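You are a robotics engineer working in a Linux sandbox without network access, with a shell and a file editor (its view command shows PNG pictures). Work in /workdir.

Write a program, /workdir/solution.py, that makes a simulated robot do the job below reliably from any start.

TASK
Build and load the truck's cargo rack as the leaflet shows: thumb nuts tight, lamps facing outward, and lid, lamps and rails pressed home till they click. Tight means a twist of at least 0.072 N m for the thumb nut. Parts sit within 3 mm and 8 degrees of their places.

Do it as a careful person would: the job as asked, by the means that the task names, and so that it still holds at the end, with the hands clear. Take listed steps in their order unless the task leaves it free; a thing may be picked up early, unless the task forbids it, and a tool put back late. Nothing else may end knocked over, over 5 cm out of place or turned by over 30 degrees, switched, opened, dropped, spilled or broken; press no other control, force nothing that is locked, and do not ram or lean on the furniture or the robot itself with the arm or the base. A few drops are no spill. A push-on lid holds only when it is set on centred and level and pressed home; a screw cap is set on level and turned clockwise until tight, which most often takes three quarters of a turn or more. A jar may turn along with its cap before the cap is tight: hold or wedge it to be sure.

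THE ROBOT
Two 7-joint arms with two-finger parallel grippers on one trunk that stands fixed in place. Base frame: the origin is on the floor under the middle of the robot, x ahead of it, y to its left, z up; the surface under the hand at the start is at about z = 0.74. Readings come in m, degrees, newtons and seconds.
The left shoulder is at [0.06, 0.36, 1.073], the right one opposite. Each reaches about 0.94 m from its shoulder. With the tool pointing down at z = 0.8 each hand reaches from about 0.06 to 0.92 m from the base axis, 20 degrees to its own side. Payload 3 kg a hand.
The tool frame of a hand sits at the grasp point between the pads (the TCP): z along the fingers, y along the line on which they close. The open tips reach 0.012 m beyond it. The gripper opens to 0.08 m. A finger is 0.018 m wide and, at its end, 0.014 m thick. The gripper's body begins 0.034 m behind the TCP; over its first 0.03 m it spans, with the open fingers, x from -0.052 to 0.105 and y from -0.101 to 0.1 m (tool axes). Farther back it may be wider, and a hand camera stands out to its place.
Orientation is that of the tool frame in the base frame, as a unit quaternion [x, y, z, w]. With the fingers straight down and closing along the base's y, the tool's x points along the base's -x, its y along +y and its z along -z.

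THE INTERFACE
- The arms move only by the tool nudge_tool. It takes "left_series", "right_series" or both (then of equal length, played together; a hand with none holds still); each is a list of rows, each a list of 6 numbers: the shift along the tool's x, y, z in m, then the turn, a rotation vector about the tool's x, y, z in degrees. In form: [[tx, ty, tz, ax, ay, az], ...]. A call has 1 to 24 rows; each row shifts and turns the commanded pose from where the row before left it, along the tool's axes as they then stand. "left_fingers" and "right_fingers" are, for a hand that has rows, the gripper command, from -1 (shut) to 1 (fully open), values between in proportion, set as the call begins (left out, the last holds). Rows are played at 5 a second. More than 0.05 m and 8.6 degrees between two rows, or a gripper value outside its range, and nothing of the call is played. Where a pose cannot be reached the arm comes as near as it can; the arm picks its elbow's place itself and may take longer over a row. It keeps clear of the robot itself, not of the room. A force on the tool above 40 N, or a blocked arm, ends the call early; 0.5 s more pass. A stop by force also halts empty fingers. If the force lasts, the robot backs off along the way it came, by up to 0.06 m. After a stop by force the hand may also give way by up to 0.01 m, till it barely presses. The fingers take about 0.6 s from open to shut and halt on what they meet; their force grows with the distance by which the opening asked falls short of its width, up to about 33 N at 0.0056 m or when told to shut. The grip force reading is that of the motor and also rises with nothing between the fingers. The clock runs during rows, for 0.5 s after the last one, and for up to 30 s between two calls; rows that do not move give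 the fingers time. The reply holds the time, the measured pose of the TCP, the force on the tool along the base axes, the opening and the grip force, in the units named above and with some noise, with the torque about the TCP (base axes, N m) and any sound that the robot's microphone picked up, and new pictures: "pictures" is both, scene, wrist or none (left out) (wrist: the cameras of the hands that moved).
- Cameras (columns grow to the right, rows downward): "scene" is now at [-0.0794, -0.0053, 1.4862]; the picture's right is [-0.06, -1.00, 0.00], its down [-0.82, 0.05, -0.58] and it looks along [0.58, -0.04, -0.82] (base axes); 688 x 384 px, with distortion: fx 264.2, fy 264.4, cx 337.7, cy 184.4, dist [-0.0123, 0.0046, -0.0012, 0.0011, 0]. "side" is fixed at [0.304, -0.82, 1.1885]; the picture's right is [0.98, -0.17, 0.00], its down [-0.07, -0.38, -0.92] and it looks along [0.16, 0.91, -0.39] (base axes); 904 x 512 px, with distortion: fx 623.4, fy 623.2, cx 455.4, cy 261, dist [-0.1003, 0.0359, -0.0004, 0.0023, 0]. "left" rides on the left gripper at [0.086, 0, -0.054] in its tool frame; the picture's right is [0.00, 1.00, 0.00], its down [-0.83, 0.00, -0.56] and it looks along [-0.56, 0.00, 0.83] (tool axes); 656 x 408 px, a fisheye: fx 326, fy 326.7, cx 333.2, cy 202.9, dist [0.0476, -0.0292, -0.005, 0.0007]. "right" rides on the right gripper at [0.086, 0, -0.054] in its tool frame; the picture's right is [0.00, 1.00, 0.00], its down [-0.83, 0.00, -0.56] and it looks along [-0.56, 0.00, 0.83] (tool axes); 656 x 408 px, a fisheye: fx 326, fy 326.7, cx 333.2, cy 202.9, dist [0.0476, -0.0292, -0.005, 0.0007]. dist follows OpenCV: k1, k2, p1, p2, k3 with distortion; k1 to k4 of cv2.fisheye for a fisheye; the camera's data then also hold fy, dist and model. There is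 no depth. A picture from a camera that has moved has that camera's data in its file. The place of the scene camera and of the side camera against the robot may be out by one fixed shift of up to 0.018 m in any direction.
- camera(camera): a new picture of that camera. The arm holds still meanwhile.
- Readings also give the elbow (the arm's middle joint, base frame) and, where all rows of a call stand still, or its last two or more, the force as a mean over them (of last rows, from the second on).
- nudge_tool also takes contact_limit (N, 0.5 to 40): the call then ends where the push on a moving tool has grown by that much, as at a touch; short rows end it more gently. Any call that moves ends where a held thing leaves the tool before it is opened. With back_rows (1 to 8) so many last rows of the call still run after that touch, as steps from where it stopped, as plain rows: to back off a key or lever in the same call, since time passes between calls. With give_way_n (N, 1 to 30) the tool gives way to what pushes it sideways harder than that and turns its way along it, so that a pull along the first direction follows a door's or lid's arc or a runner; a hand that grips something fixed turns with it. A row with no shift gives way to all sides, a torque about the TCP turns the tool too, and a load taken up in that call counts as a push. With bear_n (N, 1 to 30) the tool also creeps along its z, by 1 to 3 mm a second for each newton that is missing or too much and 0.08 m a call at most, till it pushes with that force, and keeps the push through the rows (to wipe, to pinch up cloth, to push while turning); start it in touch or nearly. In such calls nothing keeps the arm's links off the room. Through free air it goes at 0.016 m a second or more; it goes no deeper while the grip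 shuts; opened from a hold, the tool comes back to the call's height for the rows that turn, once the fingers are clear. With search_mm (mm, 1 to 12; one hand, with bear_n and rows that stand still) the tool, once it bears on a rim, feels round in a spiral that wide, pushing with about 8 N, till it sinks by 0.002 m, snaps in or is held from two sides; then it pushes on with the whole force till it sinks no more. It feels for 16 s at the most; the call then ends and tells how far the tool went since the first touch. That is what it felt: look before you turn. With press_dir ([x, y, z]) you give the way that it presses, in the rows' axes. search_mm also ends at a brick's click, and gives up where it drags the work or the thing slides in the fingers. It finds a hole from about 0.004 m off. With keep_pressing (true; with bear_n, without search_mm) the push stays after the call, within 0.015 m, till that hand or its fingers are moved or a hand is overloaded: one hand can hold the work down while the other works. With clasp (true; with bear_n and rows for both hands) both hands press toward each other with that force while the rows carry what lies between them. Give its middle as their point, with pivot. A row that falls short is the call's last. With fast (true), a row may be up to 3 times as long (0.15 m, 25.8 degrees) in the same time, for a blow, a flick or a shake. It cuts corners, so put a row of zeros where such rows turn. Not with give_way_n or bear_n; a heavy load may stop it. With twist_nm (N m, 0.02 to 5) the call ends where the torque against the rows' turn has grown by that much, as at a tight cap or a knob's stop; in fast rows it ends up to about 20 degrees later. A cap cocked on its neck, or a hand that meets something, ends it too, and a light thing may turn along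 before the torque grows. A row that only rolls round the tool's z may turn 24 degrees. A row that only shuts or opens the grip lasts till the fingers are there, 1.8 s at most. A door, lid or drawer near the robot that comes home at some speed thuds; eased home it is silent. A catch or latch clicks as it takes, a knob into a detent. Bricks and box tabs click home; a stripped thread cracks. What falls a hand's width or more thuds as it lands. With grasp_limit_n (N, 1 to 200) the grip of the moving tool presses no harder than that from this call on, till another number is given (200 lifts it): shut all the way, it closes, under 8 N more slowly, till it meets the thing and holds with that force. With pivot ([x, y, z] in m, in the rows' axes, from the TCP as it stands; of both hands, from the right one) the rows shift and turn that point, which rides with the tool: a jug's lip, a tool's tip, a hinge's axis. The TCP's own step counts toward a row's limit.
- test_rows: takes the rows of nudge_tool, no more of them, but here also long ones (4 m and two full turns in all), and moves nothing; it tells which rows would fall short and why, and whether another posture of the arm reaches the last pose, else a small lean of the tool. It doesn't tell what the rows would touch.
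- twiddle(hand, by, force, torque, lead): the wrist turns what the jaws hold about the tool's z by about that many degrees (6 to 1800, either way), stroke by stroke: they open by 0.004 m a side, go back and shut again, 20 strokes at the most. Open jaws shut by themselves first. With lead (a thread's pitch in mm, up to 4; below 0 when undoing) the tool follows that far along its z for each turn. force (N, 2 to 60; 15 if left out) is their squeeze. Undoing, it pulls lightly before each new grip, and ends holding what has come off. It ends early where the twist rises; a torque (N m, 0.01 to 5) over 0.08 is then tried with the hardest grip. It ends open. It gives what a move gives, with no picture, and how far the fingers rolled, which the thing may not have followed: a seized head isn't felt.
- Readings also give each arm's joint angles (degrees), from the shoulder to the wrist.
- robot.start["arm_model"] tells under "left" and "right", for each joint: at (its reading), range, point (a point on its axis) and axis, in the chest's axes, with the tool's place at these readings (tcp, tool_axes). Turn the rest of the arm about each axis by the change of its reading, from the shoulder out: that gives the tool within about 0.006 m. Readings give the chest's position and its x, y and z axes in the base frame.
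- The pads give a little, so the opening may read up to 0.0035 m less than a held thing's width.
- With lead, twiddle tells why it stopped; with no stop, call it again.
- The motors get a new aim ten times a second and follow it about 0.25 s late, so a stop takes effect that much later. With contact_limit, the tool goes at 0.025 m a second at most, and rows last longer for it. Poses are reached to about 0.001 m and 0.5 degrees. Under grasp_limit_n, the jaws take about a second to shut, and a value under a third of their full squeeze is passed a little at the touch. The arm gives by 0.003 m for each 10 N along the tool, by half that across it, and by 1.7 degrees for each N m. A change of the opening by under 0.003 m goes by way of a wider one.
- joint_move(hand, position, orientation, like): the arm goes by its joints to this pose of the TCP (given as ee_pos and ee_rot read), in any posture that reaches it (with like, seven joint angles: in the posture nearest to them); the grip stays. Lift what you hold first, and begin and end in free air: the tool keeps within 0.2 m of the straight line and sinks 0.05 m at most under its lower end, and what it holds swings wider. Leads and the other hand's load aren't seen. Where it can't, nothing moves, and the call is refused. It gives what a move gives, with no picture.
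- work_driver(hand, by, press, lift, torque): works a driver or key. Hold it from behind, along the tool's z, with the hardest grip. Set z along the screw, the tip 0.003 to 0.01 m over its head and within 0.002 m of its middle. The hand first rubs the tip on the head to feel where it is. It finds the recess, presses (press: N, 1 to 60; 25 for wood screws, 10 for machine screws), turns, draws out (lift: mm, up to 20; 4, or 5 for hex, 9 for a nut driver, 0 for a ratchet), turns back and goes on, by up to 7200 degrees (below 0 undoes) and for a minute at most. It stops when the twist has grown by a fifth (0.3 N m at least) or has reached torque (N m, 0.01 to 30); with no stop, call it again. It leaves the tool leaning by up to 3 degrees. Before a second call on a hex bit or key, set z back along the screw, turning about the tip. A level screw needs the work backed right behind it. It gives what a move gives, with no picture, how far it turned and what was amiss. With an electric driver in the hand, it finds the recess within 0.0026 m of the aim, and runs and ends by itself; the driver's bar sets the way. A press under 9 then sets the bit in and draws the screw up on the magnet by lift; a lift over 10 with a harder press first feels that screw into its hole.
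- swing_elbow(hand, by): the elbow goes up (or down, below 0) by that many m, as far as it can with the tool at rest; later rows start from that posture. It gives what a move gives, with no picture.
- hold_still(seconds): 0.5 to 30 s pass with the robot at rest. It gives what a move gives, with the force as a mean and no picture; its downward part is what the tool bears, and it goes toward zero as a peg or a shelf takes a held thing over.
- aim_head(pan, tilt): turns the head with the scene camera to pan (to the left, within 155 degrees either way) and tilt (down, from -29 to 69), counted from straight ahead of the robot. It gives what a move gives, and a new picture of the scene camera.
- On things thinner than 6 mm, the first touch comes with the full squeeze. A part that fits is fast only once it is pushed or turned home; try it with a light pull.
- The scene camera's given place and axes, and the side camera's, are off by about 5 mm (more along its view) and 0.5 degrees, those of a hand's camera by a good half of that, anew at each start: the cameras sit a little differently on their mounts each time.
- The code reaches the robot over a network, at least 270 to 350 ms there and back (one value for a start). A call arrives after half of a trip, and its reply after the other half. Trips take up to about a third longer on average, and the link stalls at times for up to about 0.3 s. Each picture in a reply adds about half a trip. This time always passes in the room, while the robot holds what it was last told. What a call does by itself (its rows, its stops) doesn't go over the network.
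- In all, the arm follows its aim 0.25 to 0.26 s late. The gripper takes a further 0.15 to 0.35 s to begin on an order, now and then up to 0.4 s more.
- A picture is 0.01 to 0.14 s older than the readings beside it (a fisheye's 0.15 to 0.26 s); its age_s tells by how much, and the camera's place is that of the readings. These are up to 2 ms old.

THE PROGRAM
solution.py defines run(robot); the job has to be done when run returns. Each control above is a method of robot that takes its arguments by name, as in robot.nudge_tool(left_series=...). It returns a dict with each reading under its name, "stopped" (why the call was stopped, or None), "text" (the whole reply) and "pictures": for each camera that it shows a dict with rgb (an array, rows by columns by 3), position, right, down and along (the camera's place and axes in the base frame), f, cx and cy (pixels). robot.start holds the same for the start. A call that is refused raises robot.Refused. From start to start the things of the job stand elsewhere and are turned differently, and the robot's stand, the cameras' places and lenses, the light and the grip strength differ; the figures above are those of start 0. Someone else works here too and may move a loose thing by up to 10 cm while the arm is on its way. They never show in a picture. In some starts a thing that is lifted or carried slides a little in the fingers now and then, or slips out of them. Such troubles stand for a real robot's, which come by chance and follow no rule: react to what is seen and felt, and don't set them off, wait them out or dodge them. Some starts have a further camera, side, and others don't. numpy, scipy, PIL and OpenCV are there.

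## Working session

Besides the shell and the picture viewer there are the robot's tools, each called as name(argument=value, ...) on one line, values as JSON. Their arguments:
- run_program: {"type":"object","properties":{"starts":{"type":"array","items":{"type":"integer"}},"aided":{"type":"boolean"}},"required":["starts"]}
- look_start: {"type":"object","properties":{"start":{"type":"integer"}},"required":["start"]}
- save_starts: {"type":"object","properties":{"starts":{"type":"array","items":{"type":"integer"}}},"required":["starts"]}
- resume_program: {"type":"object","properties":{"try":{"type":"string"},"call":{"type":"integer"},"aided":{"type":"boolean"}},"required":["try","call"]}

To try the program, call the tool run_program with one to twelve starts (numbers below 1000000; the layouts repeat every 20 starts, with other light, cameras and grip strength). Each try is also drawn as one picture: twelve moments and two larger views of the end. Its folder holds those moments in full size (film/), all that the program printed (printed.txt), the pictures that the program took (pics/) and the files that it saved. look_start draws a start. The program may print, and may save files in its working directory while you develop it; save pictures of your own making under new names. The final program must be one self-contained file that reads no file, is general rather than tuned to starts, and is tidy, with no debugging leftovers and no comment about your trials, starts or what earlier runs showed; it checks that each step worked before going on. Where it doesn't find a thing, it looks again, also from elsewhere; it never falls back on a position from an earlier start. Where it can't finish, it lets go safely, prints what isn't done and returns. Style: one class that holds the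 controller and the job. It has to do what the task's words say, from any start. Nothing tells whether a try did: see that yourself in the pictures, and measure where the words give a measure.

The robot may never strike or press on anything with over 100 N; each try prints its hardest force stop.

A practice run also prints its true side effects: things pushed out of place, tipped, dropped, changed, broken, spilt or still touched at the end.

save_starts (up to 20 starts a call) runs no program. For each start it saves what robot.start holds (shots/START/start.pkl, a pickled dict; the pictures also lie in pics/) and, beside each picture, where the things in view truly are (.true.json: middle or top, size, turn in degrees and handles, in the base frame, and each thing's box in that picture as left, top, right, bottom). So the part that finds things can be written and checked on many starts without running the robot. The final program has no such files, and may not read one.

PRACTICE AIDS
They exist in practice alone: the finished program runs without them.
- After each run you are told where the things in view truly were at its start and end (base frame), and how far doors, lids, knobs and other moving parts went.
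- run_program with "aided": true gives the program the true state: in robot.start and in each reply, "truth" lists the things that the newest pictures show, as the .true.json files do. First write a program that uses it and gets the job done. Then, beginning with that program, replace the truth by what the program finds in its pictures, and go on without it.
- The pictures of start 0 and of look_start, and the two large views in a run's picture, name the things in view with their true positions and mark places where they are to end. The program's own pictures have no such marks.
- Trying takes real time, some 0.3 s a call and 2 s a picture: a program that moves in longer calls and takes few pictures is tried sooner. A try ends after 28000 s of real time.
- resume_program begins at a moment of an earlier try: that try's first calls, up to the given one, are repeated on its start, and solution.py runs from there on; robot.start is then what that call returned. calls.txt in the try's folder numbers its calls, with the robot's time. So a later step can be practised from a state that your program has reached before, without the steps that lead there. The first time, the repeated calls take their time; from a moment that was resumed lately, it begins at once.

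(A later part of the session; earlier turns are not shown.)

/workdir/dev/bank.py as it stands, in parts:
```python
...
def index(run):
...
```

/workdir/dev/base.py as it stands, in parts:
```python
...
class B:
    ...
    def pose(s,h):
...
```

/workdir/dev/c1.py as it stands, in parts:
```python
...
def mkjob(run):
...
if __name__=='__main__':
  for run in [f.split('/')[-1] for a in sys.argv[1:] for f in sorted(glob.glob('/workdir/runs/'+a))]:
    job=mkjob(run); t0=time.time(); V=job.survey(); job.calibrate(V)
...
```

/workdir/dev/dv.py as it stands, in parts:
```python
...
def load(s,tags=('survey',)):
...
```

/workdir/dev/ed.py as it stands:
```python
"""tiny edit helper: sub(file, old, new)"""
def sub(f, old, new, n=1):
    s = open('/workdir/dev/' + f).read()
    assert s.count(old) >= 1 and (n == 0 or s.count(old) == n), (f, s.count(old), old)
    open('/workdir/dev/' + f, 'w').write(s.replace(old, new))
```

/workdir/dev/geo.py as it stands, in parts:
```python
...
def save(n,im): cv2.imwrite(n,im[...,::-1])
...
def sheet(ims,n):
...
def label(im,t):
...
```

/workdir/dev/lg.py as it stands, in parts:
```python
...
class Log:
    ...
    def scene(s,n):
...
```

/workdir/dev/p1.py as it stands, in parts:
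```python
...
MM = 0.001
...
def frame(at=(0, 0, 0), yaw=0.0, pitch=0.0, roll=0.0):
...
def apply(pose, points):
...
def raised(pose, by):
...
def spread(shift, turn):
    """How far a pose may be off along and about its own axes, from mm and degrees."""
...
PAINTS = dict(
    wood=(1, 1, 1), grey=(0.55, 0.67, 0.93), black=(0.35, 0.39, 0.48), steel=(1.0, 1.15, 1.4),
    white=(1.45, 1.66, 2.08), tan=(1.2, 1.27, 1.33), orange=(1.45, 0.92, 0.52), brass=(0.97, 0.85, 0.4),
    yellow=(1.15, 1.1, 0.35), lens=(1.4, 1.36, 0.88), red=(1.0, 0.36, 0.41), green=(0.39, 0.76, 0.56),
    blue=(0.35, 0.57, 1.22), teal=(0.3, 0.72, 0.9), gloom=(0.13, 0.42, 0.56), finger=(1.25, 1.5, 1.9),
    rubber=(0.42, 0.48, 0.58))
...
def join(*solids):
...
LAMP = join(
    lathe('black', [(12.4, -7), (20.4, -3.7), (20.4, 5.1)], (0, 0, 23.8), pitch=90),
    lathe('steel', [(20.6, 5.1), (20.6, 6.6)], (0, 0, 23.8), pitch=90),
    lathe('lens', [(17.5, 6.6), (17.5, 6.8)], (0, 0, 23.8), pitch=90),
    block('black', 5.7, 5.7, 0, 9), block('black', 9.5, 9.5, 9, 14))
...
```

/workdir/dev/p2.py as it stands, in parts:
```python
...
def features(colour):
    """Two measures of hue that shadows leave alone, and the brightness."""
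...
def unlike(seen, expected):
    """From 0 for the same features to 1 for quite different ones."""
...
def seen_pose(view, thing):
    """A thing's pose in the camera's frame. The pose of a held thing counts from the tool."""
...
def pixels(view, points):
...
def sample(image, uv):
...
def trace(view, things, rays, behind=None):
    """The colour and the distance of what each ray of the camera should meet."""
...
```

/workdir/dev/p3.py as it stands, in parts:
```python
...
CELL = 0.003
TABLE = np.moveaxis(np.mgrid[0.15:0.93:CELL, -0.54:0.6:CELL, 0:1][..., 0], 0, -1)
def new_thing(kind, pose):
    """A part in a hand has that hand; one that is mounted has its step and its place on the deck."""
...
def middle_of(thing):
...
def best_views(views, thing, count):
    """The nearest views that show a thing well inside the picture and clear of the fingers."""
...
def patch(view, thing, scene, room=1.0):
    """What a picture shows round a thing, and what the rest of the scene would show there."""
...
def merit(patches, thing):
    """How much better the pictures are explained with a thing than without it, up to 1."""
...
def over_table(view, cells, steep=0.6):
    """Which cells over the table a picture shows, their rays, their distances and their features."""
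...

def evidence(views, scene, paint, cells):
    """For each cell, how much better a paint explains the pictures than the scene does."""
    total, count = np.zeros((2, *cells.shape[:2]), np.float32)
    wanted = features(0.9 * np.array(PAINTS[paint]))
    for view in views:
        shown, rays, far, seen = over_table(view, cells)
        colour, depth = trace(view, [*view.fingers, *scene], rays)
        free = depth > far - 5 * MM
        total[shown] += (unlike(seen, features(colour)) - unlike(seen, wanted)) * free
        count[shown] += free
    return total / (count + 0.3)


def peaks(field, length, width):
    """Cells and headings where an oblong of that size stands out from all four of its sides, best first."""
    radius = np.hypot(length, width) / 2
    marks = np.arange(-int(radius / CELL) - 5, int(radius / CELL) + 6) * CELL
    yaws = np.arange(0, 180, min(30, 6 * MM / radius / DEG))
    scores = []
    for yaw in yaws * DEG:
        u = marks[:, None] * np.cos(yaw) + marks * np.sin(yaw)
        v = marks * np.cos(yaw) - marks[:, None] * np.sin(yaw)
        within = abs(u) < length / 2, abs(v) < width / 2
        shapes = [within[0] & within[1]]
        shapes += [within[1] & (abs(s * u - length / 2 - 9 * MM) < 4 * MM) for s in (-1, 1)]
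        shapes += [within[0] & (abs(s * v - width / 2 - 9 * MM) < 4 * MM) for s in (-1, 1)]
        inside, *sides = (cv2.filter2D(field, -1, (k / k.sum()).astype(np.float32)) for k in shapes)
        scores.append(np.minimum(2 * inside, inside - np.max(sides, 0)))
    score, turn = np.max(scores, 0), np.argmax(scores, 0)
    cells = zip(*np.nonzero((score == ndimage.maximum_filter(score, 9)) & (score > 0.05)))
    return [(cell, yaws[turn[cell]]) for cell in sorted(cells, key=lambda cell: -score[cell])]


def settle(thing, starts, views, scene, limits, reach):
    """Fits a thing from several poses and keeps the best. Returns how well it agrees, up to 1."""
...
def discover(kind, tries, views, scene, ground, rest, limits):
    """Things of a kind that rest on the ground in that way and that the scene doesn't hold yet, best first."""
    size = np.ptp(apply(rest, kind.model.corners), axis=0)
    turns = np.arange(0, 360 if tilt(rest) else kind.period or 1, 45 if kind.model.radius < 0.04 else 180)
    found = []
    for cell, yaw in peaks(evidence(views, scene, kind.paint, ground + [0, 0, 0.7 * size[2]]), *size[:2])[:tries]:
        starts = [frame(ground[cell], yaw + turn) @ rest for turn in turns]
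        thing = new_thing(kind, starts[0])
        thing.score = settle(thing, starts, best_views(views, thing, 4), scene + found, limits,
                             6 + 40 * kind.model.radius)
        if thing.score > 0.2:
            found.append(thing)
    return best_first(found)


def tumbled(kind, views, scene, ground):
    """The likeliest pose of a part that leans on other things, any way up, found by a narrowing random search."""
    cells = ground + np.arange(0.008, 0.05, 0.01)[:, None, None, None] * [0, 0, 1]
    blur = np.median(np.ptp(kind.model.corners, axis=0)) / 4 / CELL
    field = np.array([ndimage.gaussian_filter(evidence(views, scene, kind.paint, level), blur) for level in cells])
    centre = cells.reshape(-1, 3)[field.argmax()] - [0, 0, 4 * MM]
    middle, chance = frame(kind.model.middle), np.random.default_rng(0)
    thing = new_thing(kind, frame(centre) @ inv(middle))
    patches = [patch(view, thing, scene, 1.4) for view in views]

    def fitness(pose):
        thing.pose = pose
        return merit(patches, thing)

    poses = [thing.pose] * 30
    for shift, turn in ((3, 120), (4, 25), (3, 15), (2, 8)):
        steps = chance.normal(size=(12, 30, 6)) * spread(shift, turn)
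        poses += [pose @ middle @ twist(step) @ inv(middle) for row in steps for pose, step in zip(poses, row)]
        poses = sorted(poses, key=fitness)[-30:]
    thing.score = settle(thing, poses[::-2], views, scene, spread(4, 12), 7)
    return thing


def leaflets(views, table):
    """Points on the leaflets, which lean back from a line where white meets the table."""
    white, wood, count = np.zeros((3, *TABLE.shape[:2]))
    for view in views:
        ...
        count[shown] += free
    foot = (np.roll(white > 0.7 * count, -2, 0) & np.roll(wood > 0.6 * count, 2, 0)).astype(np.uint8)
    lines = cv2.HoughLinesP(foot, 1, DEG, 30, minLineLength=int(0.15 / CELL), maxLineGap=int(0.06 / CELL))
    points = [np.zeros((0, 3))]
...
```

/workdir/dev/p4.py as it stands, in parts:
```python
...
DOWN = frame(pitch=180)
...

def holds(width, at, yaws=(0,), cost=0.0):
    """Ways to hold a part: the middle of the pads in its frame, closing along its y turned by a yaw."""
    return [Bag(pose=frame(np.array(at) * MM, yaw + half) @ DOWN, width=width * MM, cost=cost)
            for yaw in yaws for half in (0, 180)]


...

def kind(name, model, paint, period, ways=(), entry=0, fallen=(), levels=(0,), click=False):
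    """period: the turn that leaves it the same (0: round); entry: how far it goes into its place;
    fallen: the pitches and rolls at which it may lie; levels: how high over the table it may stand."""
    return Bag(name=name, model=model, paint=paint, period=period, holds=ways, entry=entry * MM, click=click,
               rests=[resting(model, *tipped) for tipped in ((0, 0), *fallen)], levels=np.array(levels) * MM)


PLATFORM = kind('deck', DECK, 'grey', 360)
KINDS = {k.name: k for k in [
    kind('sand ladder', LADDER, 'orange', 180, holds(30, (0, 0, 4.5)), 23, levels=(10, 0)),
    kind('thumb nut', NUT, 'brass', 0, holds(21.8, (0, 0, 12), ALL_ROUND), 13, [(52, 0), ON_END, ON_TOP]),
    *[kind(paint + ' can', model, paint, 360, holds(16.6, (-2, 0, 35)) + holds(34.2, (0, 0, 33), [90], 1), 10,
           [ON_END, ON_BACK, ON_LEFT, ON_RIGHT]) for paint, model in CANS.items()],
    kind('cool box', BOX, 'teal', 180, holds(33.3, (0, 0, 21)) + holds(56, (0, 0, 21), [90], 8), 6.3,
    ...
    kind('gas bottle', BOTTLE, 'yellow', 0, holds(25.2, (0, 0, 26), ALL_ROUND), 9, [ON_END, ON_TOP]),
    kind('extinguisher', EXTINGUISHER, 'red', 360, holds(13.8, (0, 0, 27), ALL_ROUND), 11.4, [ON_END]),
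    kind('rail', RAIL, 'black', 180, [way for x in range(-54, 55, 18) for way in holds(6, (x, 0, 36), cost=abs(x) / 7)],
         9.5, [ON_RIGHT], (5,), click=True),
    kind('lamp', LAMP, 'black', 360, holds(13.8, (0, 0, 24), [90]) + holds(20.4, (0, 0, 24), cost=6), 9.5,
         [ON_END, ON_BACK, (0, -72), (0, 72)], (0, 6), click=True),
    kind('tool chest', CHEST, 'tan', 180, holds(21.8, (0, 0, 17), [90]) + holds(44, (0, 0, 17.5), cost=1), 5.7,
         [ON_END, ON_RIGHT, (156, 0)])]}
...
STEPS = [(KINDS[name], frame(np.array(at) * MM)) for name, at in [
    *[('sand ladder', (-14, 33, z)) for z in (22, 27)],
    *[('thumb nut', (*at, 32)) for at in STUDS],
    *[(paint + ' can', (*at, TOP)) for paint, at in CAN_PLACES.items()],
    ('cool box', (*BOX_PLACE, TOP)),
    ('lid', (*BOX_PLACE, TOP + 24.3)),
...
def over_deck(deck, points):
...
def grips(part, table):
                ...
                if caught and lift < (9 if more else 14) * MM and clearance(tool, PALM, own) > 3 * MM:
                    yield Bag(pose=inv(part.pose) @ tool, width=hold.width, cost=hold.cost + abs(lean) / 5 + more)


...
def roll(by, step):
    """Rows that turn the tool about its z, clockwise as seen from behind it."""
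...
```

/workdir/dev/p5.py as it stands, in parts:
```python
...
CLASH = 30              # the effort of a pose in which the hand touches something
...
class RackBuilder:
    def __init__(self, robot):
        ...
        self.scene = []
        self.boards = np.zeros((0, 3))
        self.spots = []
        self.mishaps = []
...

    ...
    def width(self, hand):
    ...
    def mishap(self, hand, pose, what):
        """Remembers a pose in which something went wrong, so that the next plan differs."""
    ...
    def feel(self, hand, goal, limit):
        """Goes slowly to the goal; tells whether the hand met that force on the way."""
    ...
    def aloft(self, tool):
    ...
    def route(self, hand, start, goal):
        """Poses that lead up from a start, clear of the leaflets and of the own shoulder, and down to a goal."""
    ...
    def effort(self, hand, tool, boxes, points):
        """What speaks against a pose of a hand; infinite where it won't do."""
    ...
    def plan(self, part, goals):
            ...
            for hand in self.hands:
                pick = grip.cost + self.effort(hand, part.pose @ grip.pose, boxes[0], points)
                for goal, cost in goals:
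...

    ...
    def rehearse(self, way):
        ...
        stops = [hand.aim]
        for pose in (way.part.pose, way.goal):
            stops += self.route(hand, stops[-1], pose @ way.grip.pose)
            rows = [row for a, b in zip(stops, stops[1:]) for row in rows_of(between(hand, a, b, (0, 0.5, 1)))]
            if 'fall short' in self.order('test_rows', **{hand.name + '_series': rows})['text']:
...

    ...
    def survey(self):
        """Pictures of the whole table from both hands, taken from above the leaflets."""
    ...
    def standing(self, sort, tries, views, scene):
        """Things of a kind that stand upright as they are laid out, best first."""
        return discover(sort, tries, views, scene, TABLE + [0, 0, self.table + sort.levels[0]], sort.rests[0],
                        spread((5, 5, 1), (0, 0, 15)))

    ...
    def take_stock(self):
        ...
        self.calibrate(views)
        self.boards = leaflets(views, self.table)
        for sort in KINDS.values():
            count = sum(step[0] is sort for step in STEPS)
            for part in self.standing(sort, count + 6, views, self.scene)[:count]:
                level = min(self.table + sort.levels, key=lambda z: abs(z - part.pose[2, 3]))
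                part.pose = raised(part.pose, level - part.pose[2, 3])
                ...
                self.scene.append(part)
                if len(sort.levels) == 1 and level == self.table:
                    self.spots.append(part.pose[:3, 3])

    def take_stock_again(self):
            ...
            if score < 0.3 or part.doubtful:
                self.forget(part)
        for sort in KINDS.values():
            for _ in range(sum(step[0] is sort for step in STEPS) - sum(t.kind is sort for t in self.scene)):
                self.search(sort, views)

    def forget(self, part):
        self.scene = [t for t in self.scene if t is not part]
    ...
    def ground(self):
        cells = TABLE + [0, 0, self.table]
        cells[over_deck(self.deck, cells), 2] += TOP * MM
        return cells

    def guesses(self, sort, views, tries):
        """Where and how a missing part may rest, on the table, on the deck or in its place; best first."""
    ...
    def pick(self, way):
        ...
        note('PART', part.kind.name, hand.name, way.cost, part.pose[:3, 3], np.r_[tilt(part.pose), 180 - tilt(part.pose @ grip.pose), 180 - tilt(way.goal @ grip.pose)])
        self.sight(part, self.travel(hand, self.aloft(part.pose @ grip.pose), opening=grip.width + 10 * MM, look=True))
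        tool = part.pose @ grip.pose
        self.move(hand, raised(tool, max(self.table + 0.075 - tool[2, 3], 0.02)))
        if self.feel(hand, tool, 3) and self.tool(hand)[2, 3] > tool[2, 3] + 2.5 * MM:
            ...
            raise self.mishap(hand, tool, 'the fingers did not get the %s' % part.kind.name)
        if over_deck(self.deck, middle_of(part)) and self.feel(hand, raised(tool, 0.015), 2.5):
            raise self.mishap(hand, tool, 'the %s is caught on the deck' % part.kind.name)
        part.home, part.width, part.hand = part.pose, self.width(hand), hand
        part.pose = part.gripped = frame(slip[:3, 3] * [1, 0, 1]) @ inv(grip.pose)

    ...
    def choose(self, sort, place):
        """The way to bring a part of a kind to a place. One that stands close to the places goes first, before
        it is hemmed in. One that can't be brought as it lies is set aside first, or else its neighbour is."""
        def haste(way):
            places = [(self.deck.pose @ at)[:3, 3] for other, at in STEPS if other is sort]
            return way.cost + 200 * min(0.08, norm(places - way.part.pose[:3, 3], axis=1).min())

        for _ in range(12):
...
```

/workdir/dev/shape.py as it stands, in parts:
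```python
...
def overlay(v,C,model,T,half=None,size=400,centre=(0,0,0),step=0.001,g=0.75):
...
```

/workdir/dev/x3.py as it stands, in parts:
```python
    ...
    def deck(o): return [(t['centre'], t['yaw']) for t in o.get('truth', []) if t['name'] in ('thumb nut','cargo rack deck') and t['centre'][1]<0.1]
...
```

View /workdir/v/a.png

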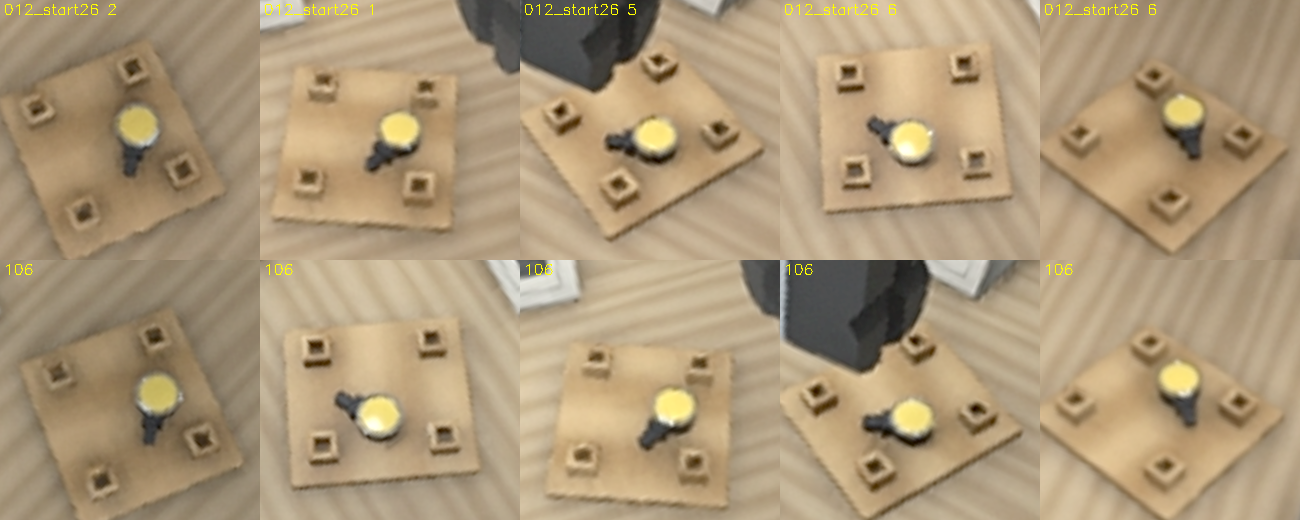

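```bash
cd /workdir/dev; python3 - <<'EOF'
from ed import sub
s=open('p3.py').read()
def cut(a,b):
    i=s.index(a); j=s.index(b,i); return s[i:j]
sub('p3.py',cut('def leaflets(','    lines = cv2.Hough'),'''def table_top(views, table):
    """The cells of the table, with no height where they lie off it, and points on the leaflets."""
    cells = TABLE + [0, 0, table]
    white, wood, count = np.zeros((3, *TABLE.shape[:2]))
    for view in views:
        shown, rays, far, hue = over_table(view, cells, 0.5)
        free = trace(view, view.fingers, rays)[1] > far
        white[shown] += free & (hue[:, 1] - hue[:, 0] > 0.15) & (hue[:, 2] > -0.05)
        wood[shown] += free & (norm(hue[:, :2], axis=1) < 0.12)
        count[shown] += free
    bare = ndimage.binary_opening(wood > 0.6 * count, iterations=2)
    near = ndimage.binary_fill_holes(ndimage.maximum_filter(bare, 21))
    cells[~ndimage.minimum_filter(near, 17), 2] = np.nan
    return cells, leaflets(white > 0.7 * count, wood > 0.6 * count, table)


def leaflets(white, wood, table):
    """Points on the leaflets, which lean back from a line where white meets the wood."""
    foot = (np.roll(white, -2, 0) & np.roll(wood, 2, 0)).astype(np.uint8)
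''')
sub('p3.py','''def evidence(views, scene, paint, cells):
    """For each cell, how much better a paint explains the pictures than the scene does."""''','''def evidence(views, scene, paints, cells):
    """For each cell, how much better one of the paints explains the pictures than the scene does."""''')
sub('p3.py','''    wanted = features(0.9 * np.array(PAINTS[paint]))
''','''    wanted = features(0.9 * np.array([[PAINTS[paint]] for paint in paints]))
''')
sub('p3.py','unlike(seen, wanted)) * free','unlike(seen, wanted).min(0)) * free')
sub('p3.py','''    for cell, yaw in peaks(evidence(views, scene, kind.paint, ground + [0, 0, 0.7 * size[2]]), *size[:2])[:tries]:
''','''    field = evidence(views, scene, kind.paints, ground + [0, 0, 0.7 * size[2]])
    for cell, yaw in [peak for peak in peaks(field, *size[:2]) if np.isfinite(ground[peak[0]][2])][:tries]:
''')
sub('p3.py','''evidence(views, scene, kind.paint, level), blur) for level in cells])
    centre = cells.reshape(-1, 3)[field.argmax()] - [0, 0, 4 * MM]
''','''evidence(views, scene, kind.paints, level), blur) for level in cells])
    centre = np.nan_to_num(cells.reshape(-1, 3)[field.argmax()]) - [0, 0, 4 * MM]
''')
sub('p4.py','def kind(name, model, paint, period','def kind(name, model, paints, period')
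sub('p4.py','paint=paint, period','paints=paints.split(), period')
sub('p4.py',"kind('lamp', LAMP, 'black',","kind('lamp', LAMP, 'black lens',")
sub('p4.py',"EXTINGUISHER, 'red',","EXTINGUISHER, 'red white',")
sub('p4.py','''def holds(width, at, yaws=(0,), cost=0.0):
    """Ways to hold a part: the middle of the pads in its frame, closing along its y turned by a yaw."""
    return [Bag(pose=frame(np.array(at) * MM, yaw + half) @ DOWN, width=width * MM, cost=cost)
            for yaw in yaws for half in (0, 180)]
''','''def holds(width, at, yaws=(0,), cost=0.0, rock=0):
    """Ways to hold a part: the middle of the pads in its frame, closing along its y turned by a yaw.
    With rock, the fingers tip the part in its holder by that much about its x as they shut."""
    return [Bag(pose=frame(np.array(at) * MM, yaw + half) @ DOWN, width=width * MM, cost=cost, rock=frame(roll=rock))
            for yaw in yaws for half in (0, 180)]
''')
sub('p4.py','''[way for x in range(-54, 55, 18) for way in holds(6, (x, 0, 36), cost=abs(x) / 7)],
         9.5,''','''[way for x, rock in product(range(-54, 55, 18), (0, -5, 5))
                                      for way in holds(6, (x, 0, 36), cost=abs(x) / 7 + abs(rock), rock=rock)],
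         9.5,''')
sub('p4.py','''                    yield Bag(pose=inv(part.pose) @ tool, width=hold.width, cost=hold.cost + abs(lean) / 5 + more)
''','''                    pose = inv(part.pose) @ tool
                    yield Bag(pose=pose, onset=hold.rock @ pose, width=hold.width, cost=hold.cost + abs(lean) / 5 + more)
''')
sub('p5.py','self.effort(hand, part.pose @ grip.pose, boxes[0], points)','self.effort(hand, part.pose @ grip.onset, boxes[0], points)')
sub('p5.py','''        for pose in (way.part.pose, way.goal):
            stops += self.route(hand, stops[-1], pose @ way.grip.pose)
''','''        for tool in (way.part.pose @ way.grip.onset, way.goal @ way.grip.pose):
            stops += self.route(hand, stops[-1], tool)
''')
sub('p5.py','''self.aloft(part.pose @ grip.pose), opening=grip.width + 10 * MM, look=True))
        tool = part.pose @ grip.pose
''','''self.aloft(part.pose @ grip.onset), opening=grip.width + 10 * MM, look=True))
        tool = part.pose @ grip.onset
''')
sub('p5.py','''        if over_deck(self.deck, middle_of(part)) and self.feel(hand, raised(tool, 0.015), 2.5):
            raise self.mishap(hand, tool, 'the %s is caught on the deck' % part.kind.name)
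        part.home, part.width, part.hand = part.pose, self.width(hand), hand
''','''        if over_deck(self.deck, middle_of(part)) and self.feel(hand, raised(tool, 0.015), 2.5):
            raise self.mishap(hand, tool, 'the %s is caught on the deck' % part.kind.name)
        part.home, part.width, part.hand = tool @ inv(grip.pose), self.width(hand), hand
''')
sub('p5.py','''        self.boards = leaflets(views, self.table)
''','''        self.cells, self.boards = table_top(views, self.table)
''')
sub('p5.py','''        self.boards = np.zeros((0, 3))
''','''        self.cells = TABLE + [0, 0, self.table]
        self.boards = np.zeros((0, 3))
''')
sub('p5.py','''TABLE + [0, 0, self.table + sort.levels[0]], sort.rests[0],''','''self.cells + [0, 0, sort.levels[0]], sort.rests[0],''')
sub('p5.py','''        cells = TABLE + [0, 0, self.table]
        cells[over_deck''','''        cells = self.cells.copy()
        cells[over_deck''')
sub('p5.py','''                if len(sort.levels) == 1 and level == self.table:
                    self.spots.append(part.pose[:3, 3])
''','''                if level == self.table:
                    self.spots.append(part.pose[:3, 3])
        self.find_missing(views)
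''')
sub('p5.py','''            for part in self.standing(sort, count + 6, views, self.scene)[:count]:
''','''            for part in [t for t in self.standing(sort, count + 4, views, self.scene) if t.score > 0.27][:count]:
''')
sub('p5.py','''                self.forget(part)
        for sort in KINDS.values():
''','''                self.forget(part)
        self.find_missing(views)

    def find_missing(self, views):
        for sort in KINDS.values():
''')
sub('p5.py','''            return way.cost + 200 * min(0.08, norm(places - way.part.pose[:3, 3], axis=1).min())
''','''            gap = norm(places - way.part.pose[:3, 3], axis=1).min()
            return way.cost + 200 * min(0.08, gap) - CLASH * way.part.examined
''')
sub('p5.py','''One that stands close to the places goes first, before
        it is hemmed in. One that can't be brought as it lies is set aside first, or else its neighbour is.''','''One that has strayed or stands close to the places goes
        first. One that can't be brought as it lies is set aside first, or else its neighbour is.''')
EOF
cat > c2.py <<'EOF'
"""offline: table mask + detections with the logged mounts"""
from c1 import *
ims=[]
for run in [f.split('/')[-1] for a in sys.argv[1:] for f in sorted(glob.glob('/workdir/runs/'+a))]:
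    job=mkjob(run); V=job.survey(); t0=time.time()
    for h in job.hands: h.camera.pose=job.L.H[h.name].camera.pose
    sc=job.L.scene(8); job.deck=new_thing(PLATFORM,sc[0].pose); job.scene=[job.deck]; job.table=job.deck.pose[2,3]
    job.cells,job.boards=table_top(V,job.table); out=[]
    for sort in KINDS.values():
        count=sum(s[0] is sort for s in STEPS); F=job.standing(sort,count+4,V,job.scene)
        good=[t for t in F if t.score>0.27][:count]; job.scene+=good
        out.append(sort.name.split()[-1][:3]+' '+','.join('%.0f'%(100*t.score) for t in good)+(' (%.0f)'%(100*F[len(good)].score) if len(F)>len(good) else '')+(' MISSING' if len(good)<count else ''))
    print(run,' '.join(out),'%.0fs'%(time.time()-t0),flush=True)
    for sort in KINDS.values():
        if sum(t.kind is sort for t in job.scene)<sum(s[0] is sort for s in STEPS):
            print('   ',[(round(t.score,2),middle_of(t),t.pose[2,:3]) for t in job.guesses(sort,V,4)[:3]])
    im=np.repeat(np.isfinite(job.cells[...,2:])*np.uint8(150),3,2)
    for t in job.scene:
        i,j=((middle_of(t)-TABLE[0,0])[:2]/CELL).astype(int); cv2.circle(im,(int(j),int(i)),2,(0,255,0),-1)
    for p in job.boards[job.boards[:,2]<job.table+0.01]:
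        i,j=((p-TABLE[0,0])[:2]/CELL).astype(int); cv2.circle(im,(int(j),int(i)),1,(255,0,0),-1)
    ims.append(label(np.ascontiguousarray(im[::-1,::-1]),run))
pickle.dump(ims,open('/tmp/c2_%s.pkl'%sys.argv[1].replace('*',''),'wb'))
EOF
export OMP_NUM_THREADS=1 OPENBLAS_NUM_THREADS=1; (python3 c2.py '012*' '013*0' > /tmp/c1a.txt 2>&1 &  python3 c2.py '014*' > /tmp/c1b.txt 2>&1; wait); cat /tmp/c1a.txt /tmp/c1b.txt; python3 -c "
from geo import *
save('/workdir/v/a.png',sheet((pickle.load(open('/tmp/c2_012.pkl','rb'))+pickle.load(open('/tmp/c2_014.pkl','rb')))[:12],4))"
```

```text
012_start24 lad 69,68 nut 51,40 (25) can 66 (35) can 64 (36) can 65 box 48 lid 76 bot 53 ext 59 rai 53,52 (32) lam 61,59,57,52 (25) che 62 (21) 38s
012_start25 lad 63,63 nut 50,46 (26) can 60 (29) can 58 (28) can 56 box 46 lid 72 bot 53 ext 48 rai 55,53 (35) lam 57,53,53,48 (25) che 55 39s
012_start26 lad 70,68 nut 43,40 (26) can 67 (37) can 68 (33) can 64 box 50 lid 68 bot 49 (22) ext 55 rai 53,52 lam 61,49,47 (21) MISSING che 62 44s
    [(np.float64(0.36), array([ 0.69, -0.21,  0.75]), array([ 0.99, -0.06,  0.12])), (np.float64(0.31), array([0.78, 0.41, 0.75]), array([-0.62,  0.14,  0.78])), (np.float64(0.3), array([0.33, 0.6 , 0.75]), array([ 0.09, -0.96,  0.28]))]
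012_start27 lad 71,71 nut 53,52 (25) can 66 (42) can 69 can 71 box 52 lid 78 (35) bot 55 ext 62 rai 53,50 lam 61,54,53,47 (23) che 60 (20) 46s
012_start28 lad 69,67 (23) nut 57,53 (28) can 67 (38) can 66 (35) can 67 box 44 lid 72 (26) bot 52 (22) ext 54 rai 51,50 (34) lam 57,56,52,47 (27) che 41 46s
012_start29 lad 72,65 nut 60,40 (22) can 66 (35) can 63 (32) can 63 box 49 lid 76 bot 52 (24) ext 53 rai 51,51 (33) lam 60,57,53,49 (30) che 53 (20) 43s
013_start0 lad 69,66 nut 60,48 (25) can 62 (41) can 70 (36) can 62 box 47 lid 75 bot 47 ext 45 rai 52,51 (36) lam 53,50,48,45 (27) che  (23) MISSING 46s
    [(np.float64(0.28), array([0.7 , 0.19, 0.76]), array([-0.99,  0.15, -0.03])), (np.float64(0.25), array([0.69, 0.09, 0.75]), array([ 0.  ,  0.97, -0.25])), (np.float64(0.24), array([0.7 , 0.19, 0.74]), array([-0.29, -0.09,  0.95]))]
014_start30 lad 69,65 (22) nut 48,35 (27) can 63 (34) can 63 (34) can 60 box 47 lid 73 bot 52 (24) ext 50 rai 55,54 (33) lam 57,54,53,51 (22) che 59 (21) 41s
014_start31 lad 65,57 nut 62,34 (24) can 60 (27) can 57 (26) can 57 box 46 lid 75 bot 54 ext 47 rai 50,47 (28) lam 55,54,54,53 (21) che 55 (20) 43s
014_start32 lad 64,56 nut 47,45 (22) can 59 (32) can 53 (29) can 61 box 41 lid 68 (23) bot 57 ext 49 rai 45,45 lam 63,59,51,46 che 55 49s
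014_start33 lad 70,64 nut 60,35 can 59 (34) can 63 can 61 box 47 lid  MISSING bot 49 (25) ext 48 rai 52,47 lam 62,54,51,49 (22) che 52 (24) 47s
    [(np.float64(0.46), array([0.82, 0.57, 0.75]), array([-0.87,  0.04, -0.48])), (np.float64(0.34), array([0.83, 0.11, 0.77]), array([-0.96,  0.03,  0.29])), (np.float64(0.31), array([0.8 , 0.36, 0.78]), array([-0.9 , -0.06,  0.44]))]
014_start34 lad 68,66 nut 52,37 (25) can 70 (37) can 67 (36) can 66 box 54 lid 76 (49) bot 52 ext 63 rai 54,53 (36) lam 60,59,59,52 (24) che 61 (21) 41s
014_start35 lad 74,67 nut 47,40 (27) can 67 (35) can 67 (31) can 63 box 48 lid 77 (41) bot 56 ext 56 rai 55,50 lam 61,59,59,48 (21) che 62 (22) 47s
```

View /workdir/v/a.png

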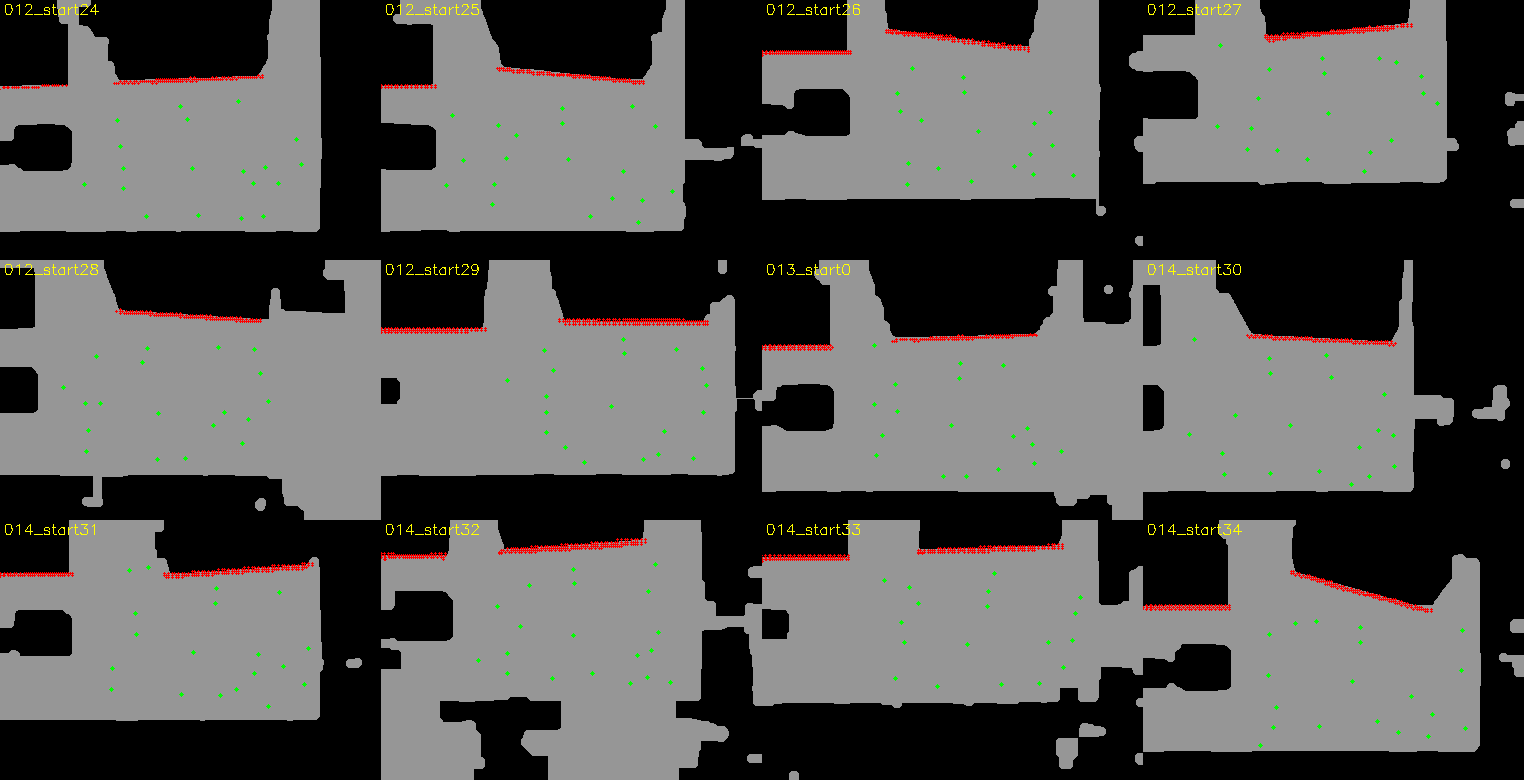

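```bash
cd /workdir/dev; python3 - <<'EOF'
from c1 import *
for run,nm in (('013_start0','chest'),('014_start33','lid')):
    job=mkjob(run); print({tuple(t['centre']) for t in job.truth if nm in t['name']},[(t.kind.name,t.pose[:3,3]) for t in job.L.scene(8) if nm in t.kind.name])
EOF
```

```text
{(0.627, -0.202, 0.751)} []
{(0.416, -0.31, 0.747)} [('lid', array([ 0.41, -0.31,  0.74]))]
```

```bash
cd /workdir/dev; python3 - <<'EOF'
from ed import sub
sub('p3.py','maximum_filter(bare, 21)','maximum_filter(bare, 37)')
sub('p3.py','minimum_filter(near, 17)','minimum_filter(near, 33)')
from c1 import *
ims=[]
for run in ('013_start0','012_start28','014_start34'):
    job=mkjob(run); V=job.survey()
    for h in job.hands: h.camera.pose=job.L.H[h.name].camera.pose
    sc=job.L.scene(8); job.table=0.74; S=[t for t in sc if t.kind.name!='tool chest']
    tr=[t for t in job.truth if 'chest' in t['name']][0]
    t=new_thing(KINDS['tool chest'],frame((*tr['centre'][:2],0.74),tr['yaw']))
    B=best_views(V,t,4); score=settle(t,[t.pose],B,S,spread((5,5,1),(0,0,15)),7)
    print(run,score,merit([patch(v,t,S) for v in B],t))
    cells,_=table_top(V,0.74)
    ev=evidence(V,S,['tan'],cells+[0,0,0.018]); print([(TABLE[c][:2]) for c,y in peaks(ev,0.0218,0.0436)[:8]])
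    for v in B:
        o=job.L.by[1+[i for i,u in enumerate(V) if u is v][0]//2][3]; v.rgb=cv2.imdecode(o['pictures'][v.hand.name]['rgb'],1)
        ims.append(overlay(v,[t],half=0.05,size=250,step=0.006))
        uv=pixels(v,apply(seen_pose(v,t),np.array([[[0.005,0.012,0.0217],[-0.005,-0.012,0.0217],[0.005,-0.012,0.0217]]]))); print('   ',sample(v.image,uv)[0].mean(0),features(sample(v.image,uv)[0].mean(0)))
    ims.append(cv2.resize(np.repeat(np.clip(128+200*ev[::-1,::-1,None],0,255).astype(np.uint8),3,2),(250,250)))
save('/workdir/v/a.png',sheet(ims,5)); print(features(np.array(PAINTS['tan'])))
EOF
```

```text
013_start0 0.3125919567348475 -0.06501708
[array([0.69, 0.18]), array([ 0.7 , -0.18]), array([0.69, 0.06]), array([ 0.7 , -0.07]), array([0.69, 0.15]), array([ 0.7 , -0.12]), array([ 0.3 , -0.11]), array([0.7 , 0.04])]
    [1.31 1.31 1.29] [-0.   -0.02  0.27]
    [1.31 1.3  1.3 ] [ 0.01 -0.    0.26]
    [1.31 1.38 1.38] [-0.05  0.    0.31]
    [1.32 1.3  1.3 ] [ 0.01 -0.    0.27]
012_start28 0.40093138344382484 0.07549553
[array([ 0.51, -0.2 ]), array([0.77, 0.22]), array([0.76, 0.04]), array([ 0.74, -0.15]), array([0.76, 0.01]), array([0.71, 0.51]), array([0.77, 0.1 ]), array([0.77, 0.16])]
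    [1.29 1.34 1.33] [-0.04 -0.01  0.28]
    [1.4  1.39 1.4 ] [0.   0.01 0.33]
    [1.46 1.48 1.52] [-0.02  0.02  0.4 ]
    [1.31 1.4  1.42] [-0.06  0.01  0.32]
014_start34 0.609579597601334 0.4682641
[array([ 0.32, -0.1 ]), array([ 0.67, -0.25]), array([0.76, 0.13]), array([0.67, 0.36]), array([ 0.71, -0.08]), array([0.93, 0.36]), array([0.73, 0.03]), array([0.67, 0.51])]
    [1.28 1.37 1.45] [-0.07  0.06  0.31]
    [1.31 1.4  1.46] [-0.07  0.04  0.33]
    [1.31 1.4  1.51] [-0.07  0.07  0.34]
    [1.26 1.33 1.38] [-0.05  0.03  0.28]
[-0.06  0.05  0.24]
```

View /workdir/v/a.png

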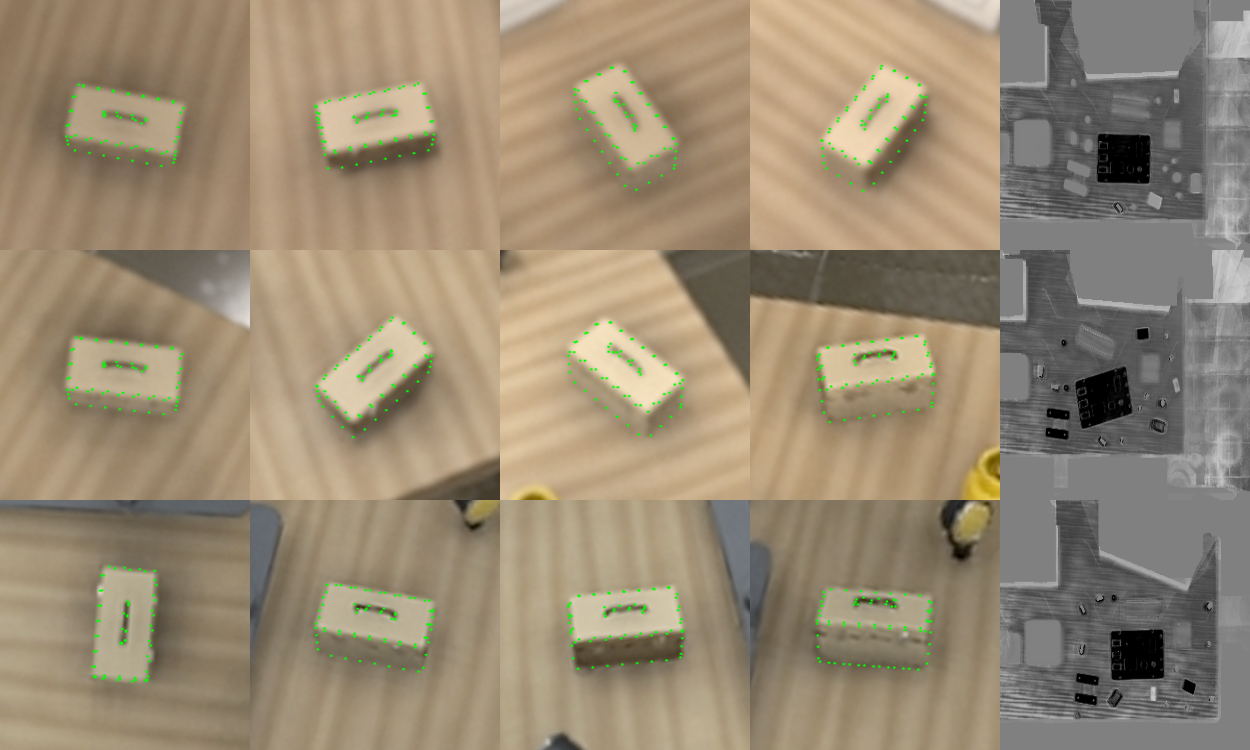

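```bash
cd /workdir/dev; python3 - <<'EOF'
from ed import sub
sub('p3.py','''        total[shown] += (unlike(seen, features(colour)) - unlike(seen, wanted).min(0)) * free
''','''        off = unlike(seen, wanted).min(0)
        total[shown] += (unlike(seen, features(colour)) - off) * (1 - off) * free
''')
sub('p3.py','features(0.9 * np.array([[','features(0.95 * np.array([[')
sub('p3.py','(score > 0.05)','(score > 0.03)')
sub('p3.py','minimum_filter(near, 33)','minimum_filter(near, 35)')
sub('p1.py','tan=(1.2, 1.27, 1.33)','tan=(1.27, 1.32, 1.36)')
sub('p5.py','count + 4, views','count + 5, views')
sub('p5.py','t.score > 0.27]','t.score > 0.25]')
sub('c2.py','count+4','count+5'); sub('c2.py','t.score>0.27','t.score>0.25')
EOF
export OMP_NUM_THREADS=1 OPENBLAS_NUM_THREADS=1; (timeout 560 python3 c2.py '012*' '013*[012]' > /tmp/c1a.txt 2>&1 &  timeout 560 python3 c2.py '014*' '013*[345]' > /tmp/c1b.txt 2>&1; wait); cat /tmp/c1a.txt /tmp/c1b.txt
```

```text
012_start24 lad 69,68 nut 51,40 (22) can 66 (35) can 64 can 65 box 48 lid 76 bot 54 (25) ext 60 rai 53,52 (31) lam 61,59,57,52 (22) che 59 45s
012_start25 lad 63,63 nut 50,46 (26) can 60 (29) can 58 can 56 box 46 lid 72 (22) bot 52 ext 48 rai 55,53 (31) lam 57,53,53,48 (23) che 55 45s
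012_start26 lad 70,68 nut 43,40 (24) can 67 can 68 can 64 box 50 lid 68 (36) bot 49 (27) ext 55 rai 53,52 lam 61,49,47 (21) MISSING che 62 50s
    [(np.float64(0.36), array([ 0.69, -0.21,  0.75]), array([ 1.  , -0.06,  0.08])), (np.float64(0.3), array([ 0.79, -0.17,  0.76]), array([-0.35,  0.23,  0.91])), (np.float64(0.29), array([ 0.67, -0.41,  0.74]), array([-1.  ,  0.08,  0.02]))]
012_start27 lad 71,71 nut 53,52 can 66 (42) can 70 can 71 box 52 lid 78 (36) bot 53 ext 62 rai 53,50 lam 61,54,53,46 (22) che 59 33s
012_start28 lad 69,67 nut 58,53 (25) can 67 (38) can 66 can 67 box 44 lid 72 (38) bot 51 ext 55 rai 51,50 lam 57,56,52,47 (39) che 47 27s
012_start29 lad 72,65 nut 60,40 (22) can 66 can 63 can 63 (25) box 49 lid 76 bot 52 (24) ext 53 rai 51,51 (33) lam 60,57,53,49 (29) che 55 36s
013_start0 lad 69,66 nut 60,48 can 62 (41) can 70 can 62 box 48 lid 75 (25) bot 50 (25) ext 45 rai 52,51 (31) lam 53,50,48,47 (45) che 37 (22) 37s
013_start1 lad 66,63 nut 54,48 can 65 (21) can 64 can 60 box 46 lid 78 (27) bot 51 (24) ext 50 rai 53,49 (33) lam 59,57,54,45 (21) che 57 37s
013_start2 lad 72,66 nut 69,49 (23) can 62 can 69 can 68 box 47 lid 78 (36) bot 58 (26) ext 62 rai 54,50 lam 62,57,55,52 (31) che 57 29s
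014_start30 lad 69,65 nut 48,36 can 63 (34) can 63 can 60 box 46 lid 73 (29) bot 52 (25) ext 56 rai 55,54 (29) lam 57,54,53,51 (22) che 58 41s
014_start31 lad 65,57 nut 62,35 (22) can 60 (27) can 57 can 57 box 46 lid 75 (29) bot 55 (23) ext 47 rai 50,47 lam 55,54,54,53 che 54 48s
014_start32 lad 65,56 nut 47,45 can 59 can 53 can 61 box 41 lid 68 (34) bot 57 (23) ext 49 rai 45,45 (34) lam 63,59,50,46 (26) che 53 44s
014_start33 lad 70,64 nut 60,35 (21) can 59 can 63 can 61 box 46 lid 65 (37) bot 49 (26) ext 48 rai 52,47 lam 62,54,51,49 (36) che 52 39s
014_start34 lad 68,66 nut 52,35 (23) can 69 can 67 can 66 box 54 lid 76 (49) bot 52 (26) ext 63 rai 54,53 (35) lam 60,59,59,52 (27) che 59 31s
014_start35 lad 74,67 nut 47,40 (24) can 67 can 67 can 63 box 48 lid 77 (41) bot 56 (27) ext 56 rai 55,50 (26) lam 60,59,59,48 (23) che 61 38s
013_start3 lad 71,67 nut 54,40 can 70 can 65 can 65 box 49 lid 74 (24) bot 49 ext 55 rai 51,50 (35) lam 58,55,52,47 (25) che 49 34s
013_start4 lad 68,66 nut 53,41 (22) can 65 (38) can 66 can 65 box 45 lid 77 bot 52 (24) ext 57 rai 54,53 (31) lam 56,54,53,49 (21) che 59 38s
013_start5 lad 66,65 nut 51,48 (20) can 64 (37) can 65 can 64 box 49 lid 72 bot 50 (21) ext 57 rai 50,48 (31) lam 59,59,53,49 (22) che 40 (20) 28s
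```

```bash
cd /workdir/dev; python3 - <<'EOF'
from c1 import *
ims=[]
for run,kind_,idx in (('013_start0','lamp',(4,)),('012_start28','lamp',(4,)),('014_start31','thumb nut',(0,1)),('014_start33','thumb nut',(1,))):
    job=mkjob(run); V=job.survey()
    for h in job.hands: h.camera.pose=job.L.H[h.name].camera.pose
    sc=job.L.scene(8); job.table=0.74; job.cells,_=table_top(V,0.74); S=[t for t in sc if t.kind.name not in(kind_,'tool chest')]
    F=job.standing(KINDS[kind_],9,V,S)
    for t in [F[i] for i in idx if i<len(F)]:
        B=best_views(V,t,4); print(run,t.score,t.pose[:3,3],len(B),merit([patch(v,t,S) for v in B],t))
        row=[]
        for v in B:
            o=job.L.by[1+[i for i,u in enumerate(V) if u is v][0]//2][3]; v.rgb=cv2.imdecode(o['pictures'][v.hand.name]['rgb'],1)
            row.append(label(overlay(v,[t],half=0.035,size=200,step=0.005),run))
            if 'nut' in kind_:
                uv=pixels(v,apply(seen_pose(v,t),np.array([[[0.005,0.005,0.016],[-0.005,-0.005,0.016],[0.005,-0.005,0.016]]]))); print('   ',sample(v.image,uv)[0].mean(0))
        ims+=row+[row[0]*0]*(4-len(row))
save('/workdir/v/a.png',sheet(ims,8))
EOF
```

```text
013_start0 0.4446593577982372 [ 0.4  -0.15  0.74] 4 0.35709998
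012_start28 0.38980848671791335 [ 0.18 -0.29  0.74] 1 0.3316988
014_start31 0.6196066569392968 [0.78 0.21 0.74] 4 0.57754517
    [0.92 0.83 0.44]
    [0.91 0.82 0.45]
    [0.88 0.8  0.44]
    [0.77 0.69 0.4 ]
014_start31 0.34515625958518065 [0.41 0.06 0.74] 4 0.34947884
    [1.52 1.43 0.75]
    [1.58 1.48 0.79]
    [1.53 1.53 0.89]
    [1.47 1.39 0.78]
014_start33 0.36003089468305066 [0.43 0.08 0.74] 4 0.3172343
    [1.73 1.62 0.87]
    [1.56 1.47 0.82]
    [1.49 1.45 0.82]
    [1.41 1.33 0.74]
```

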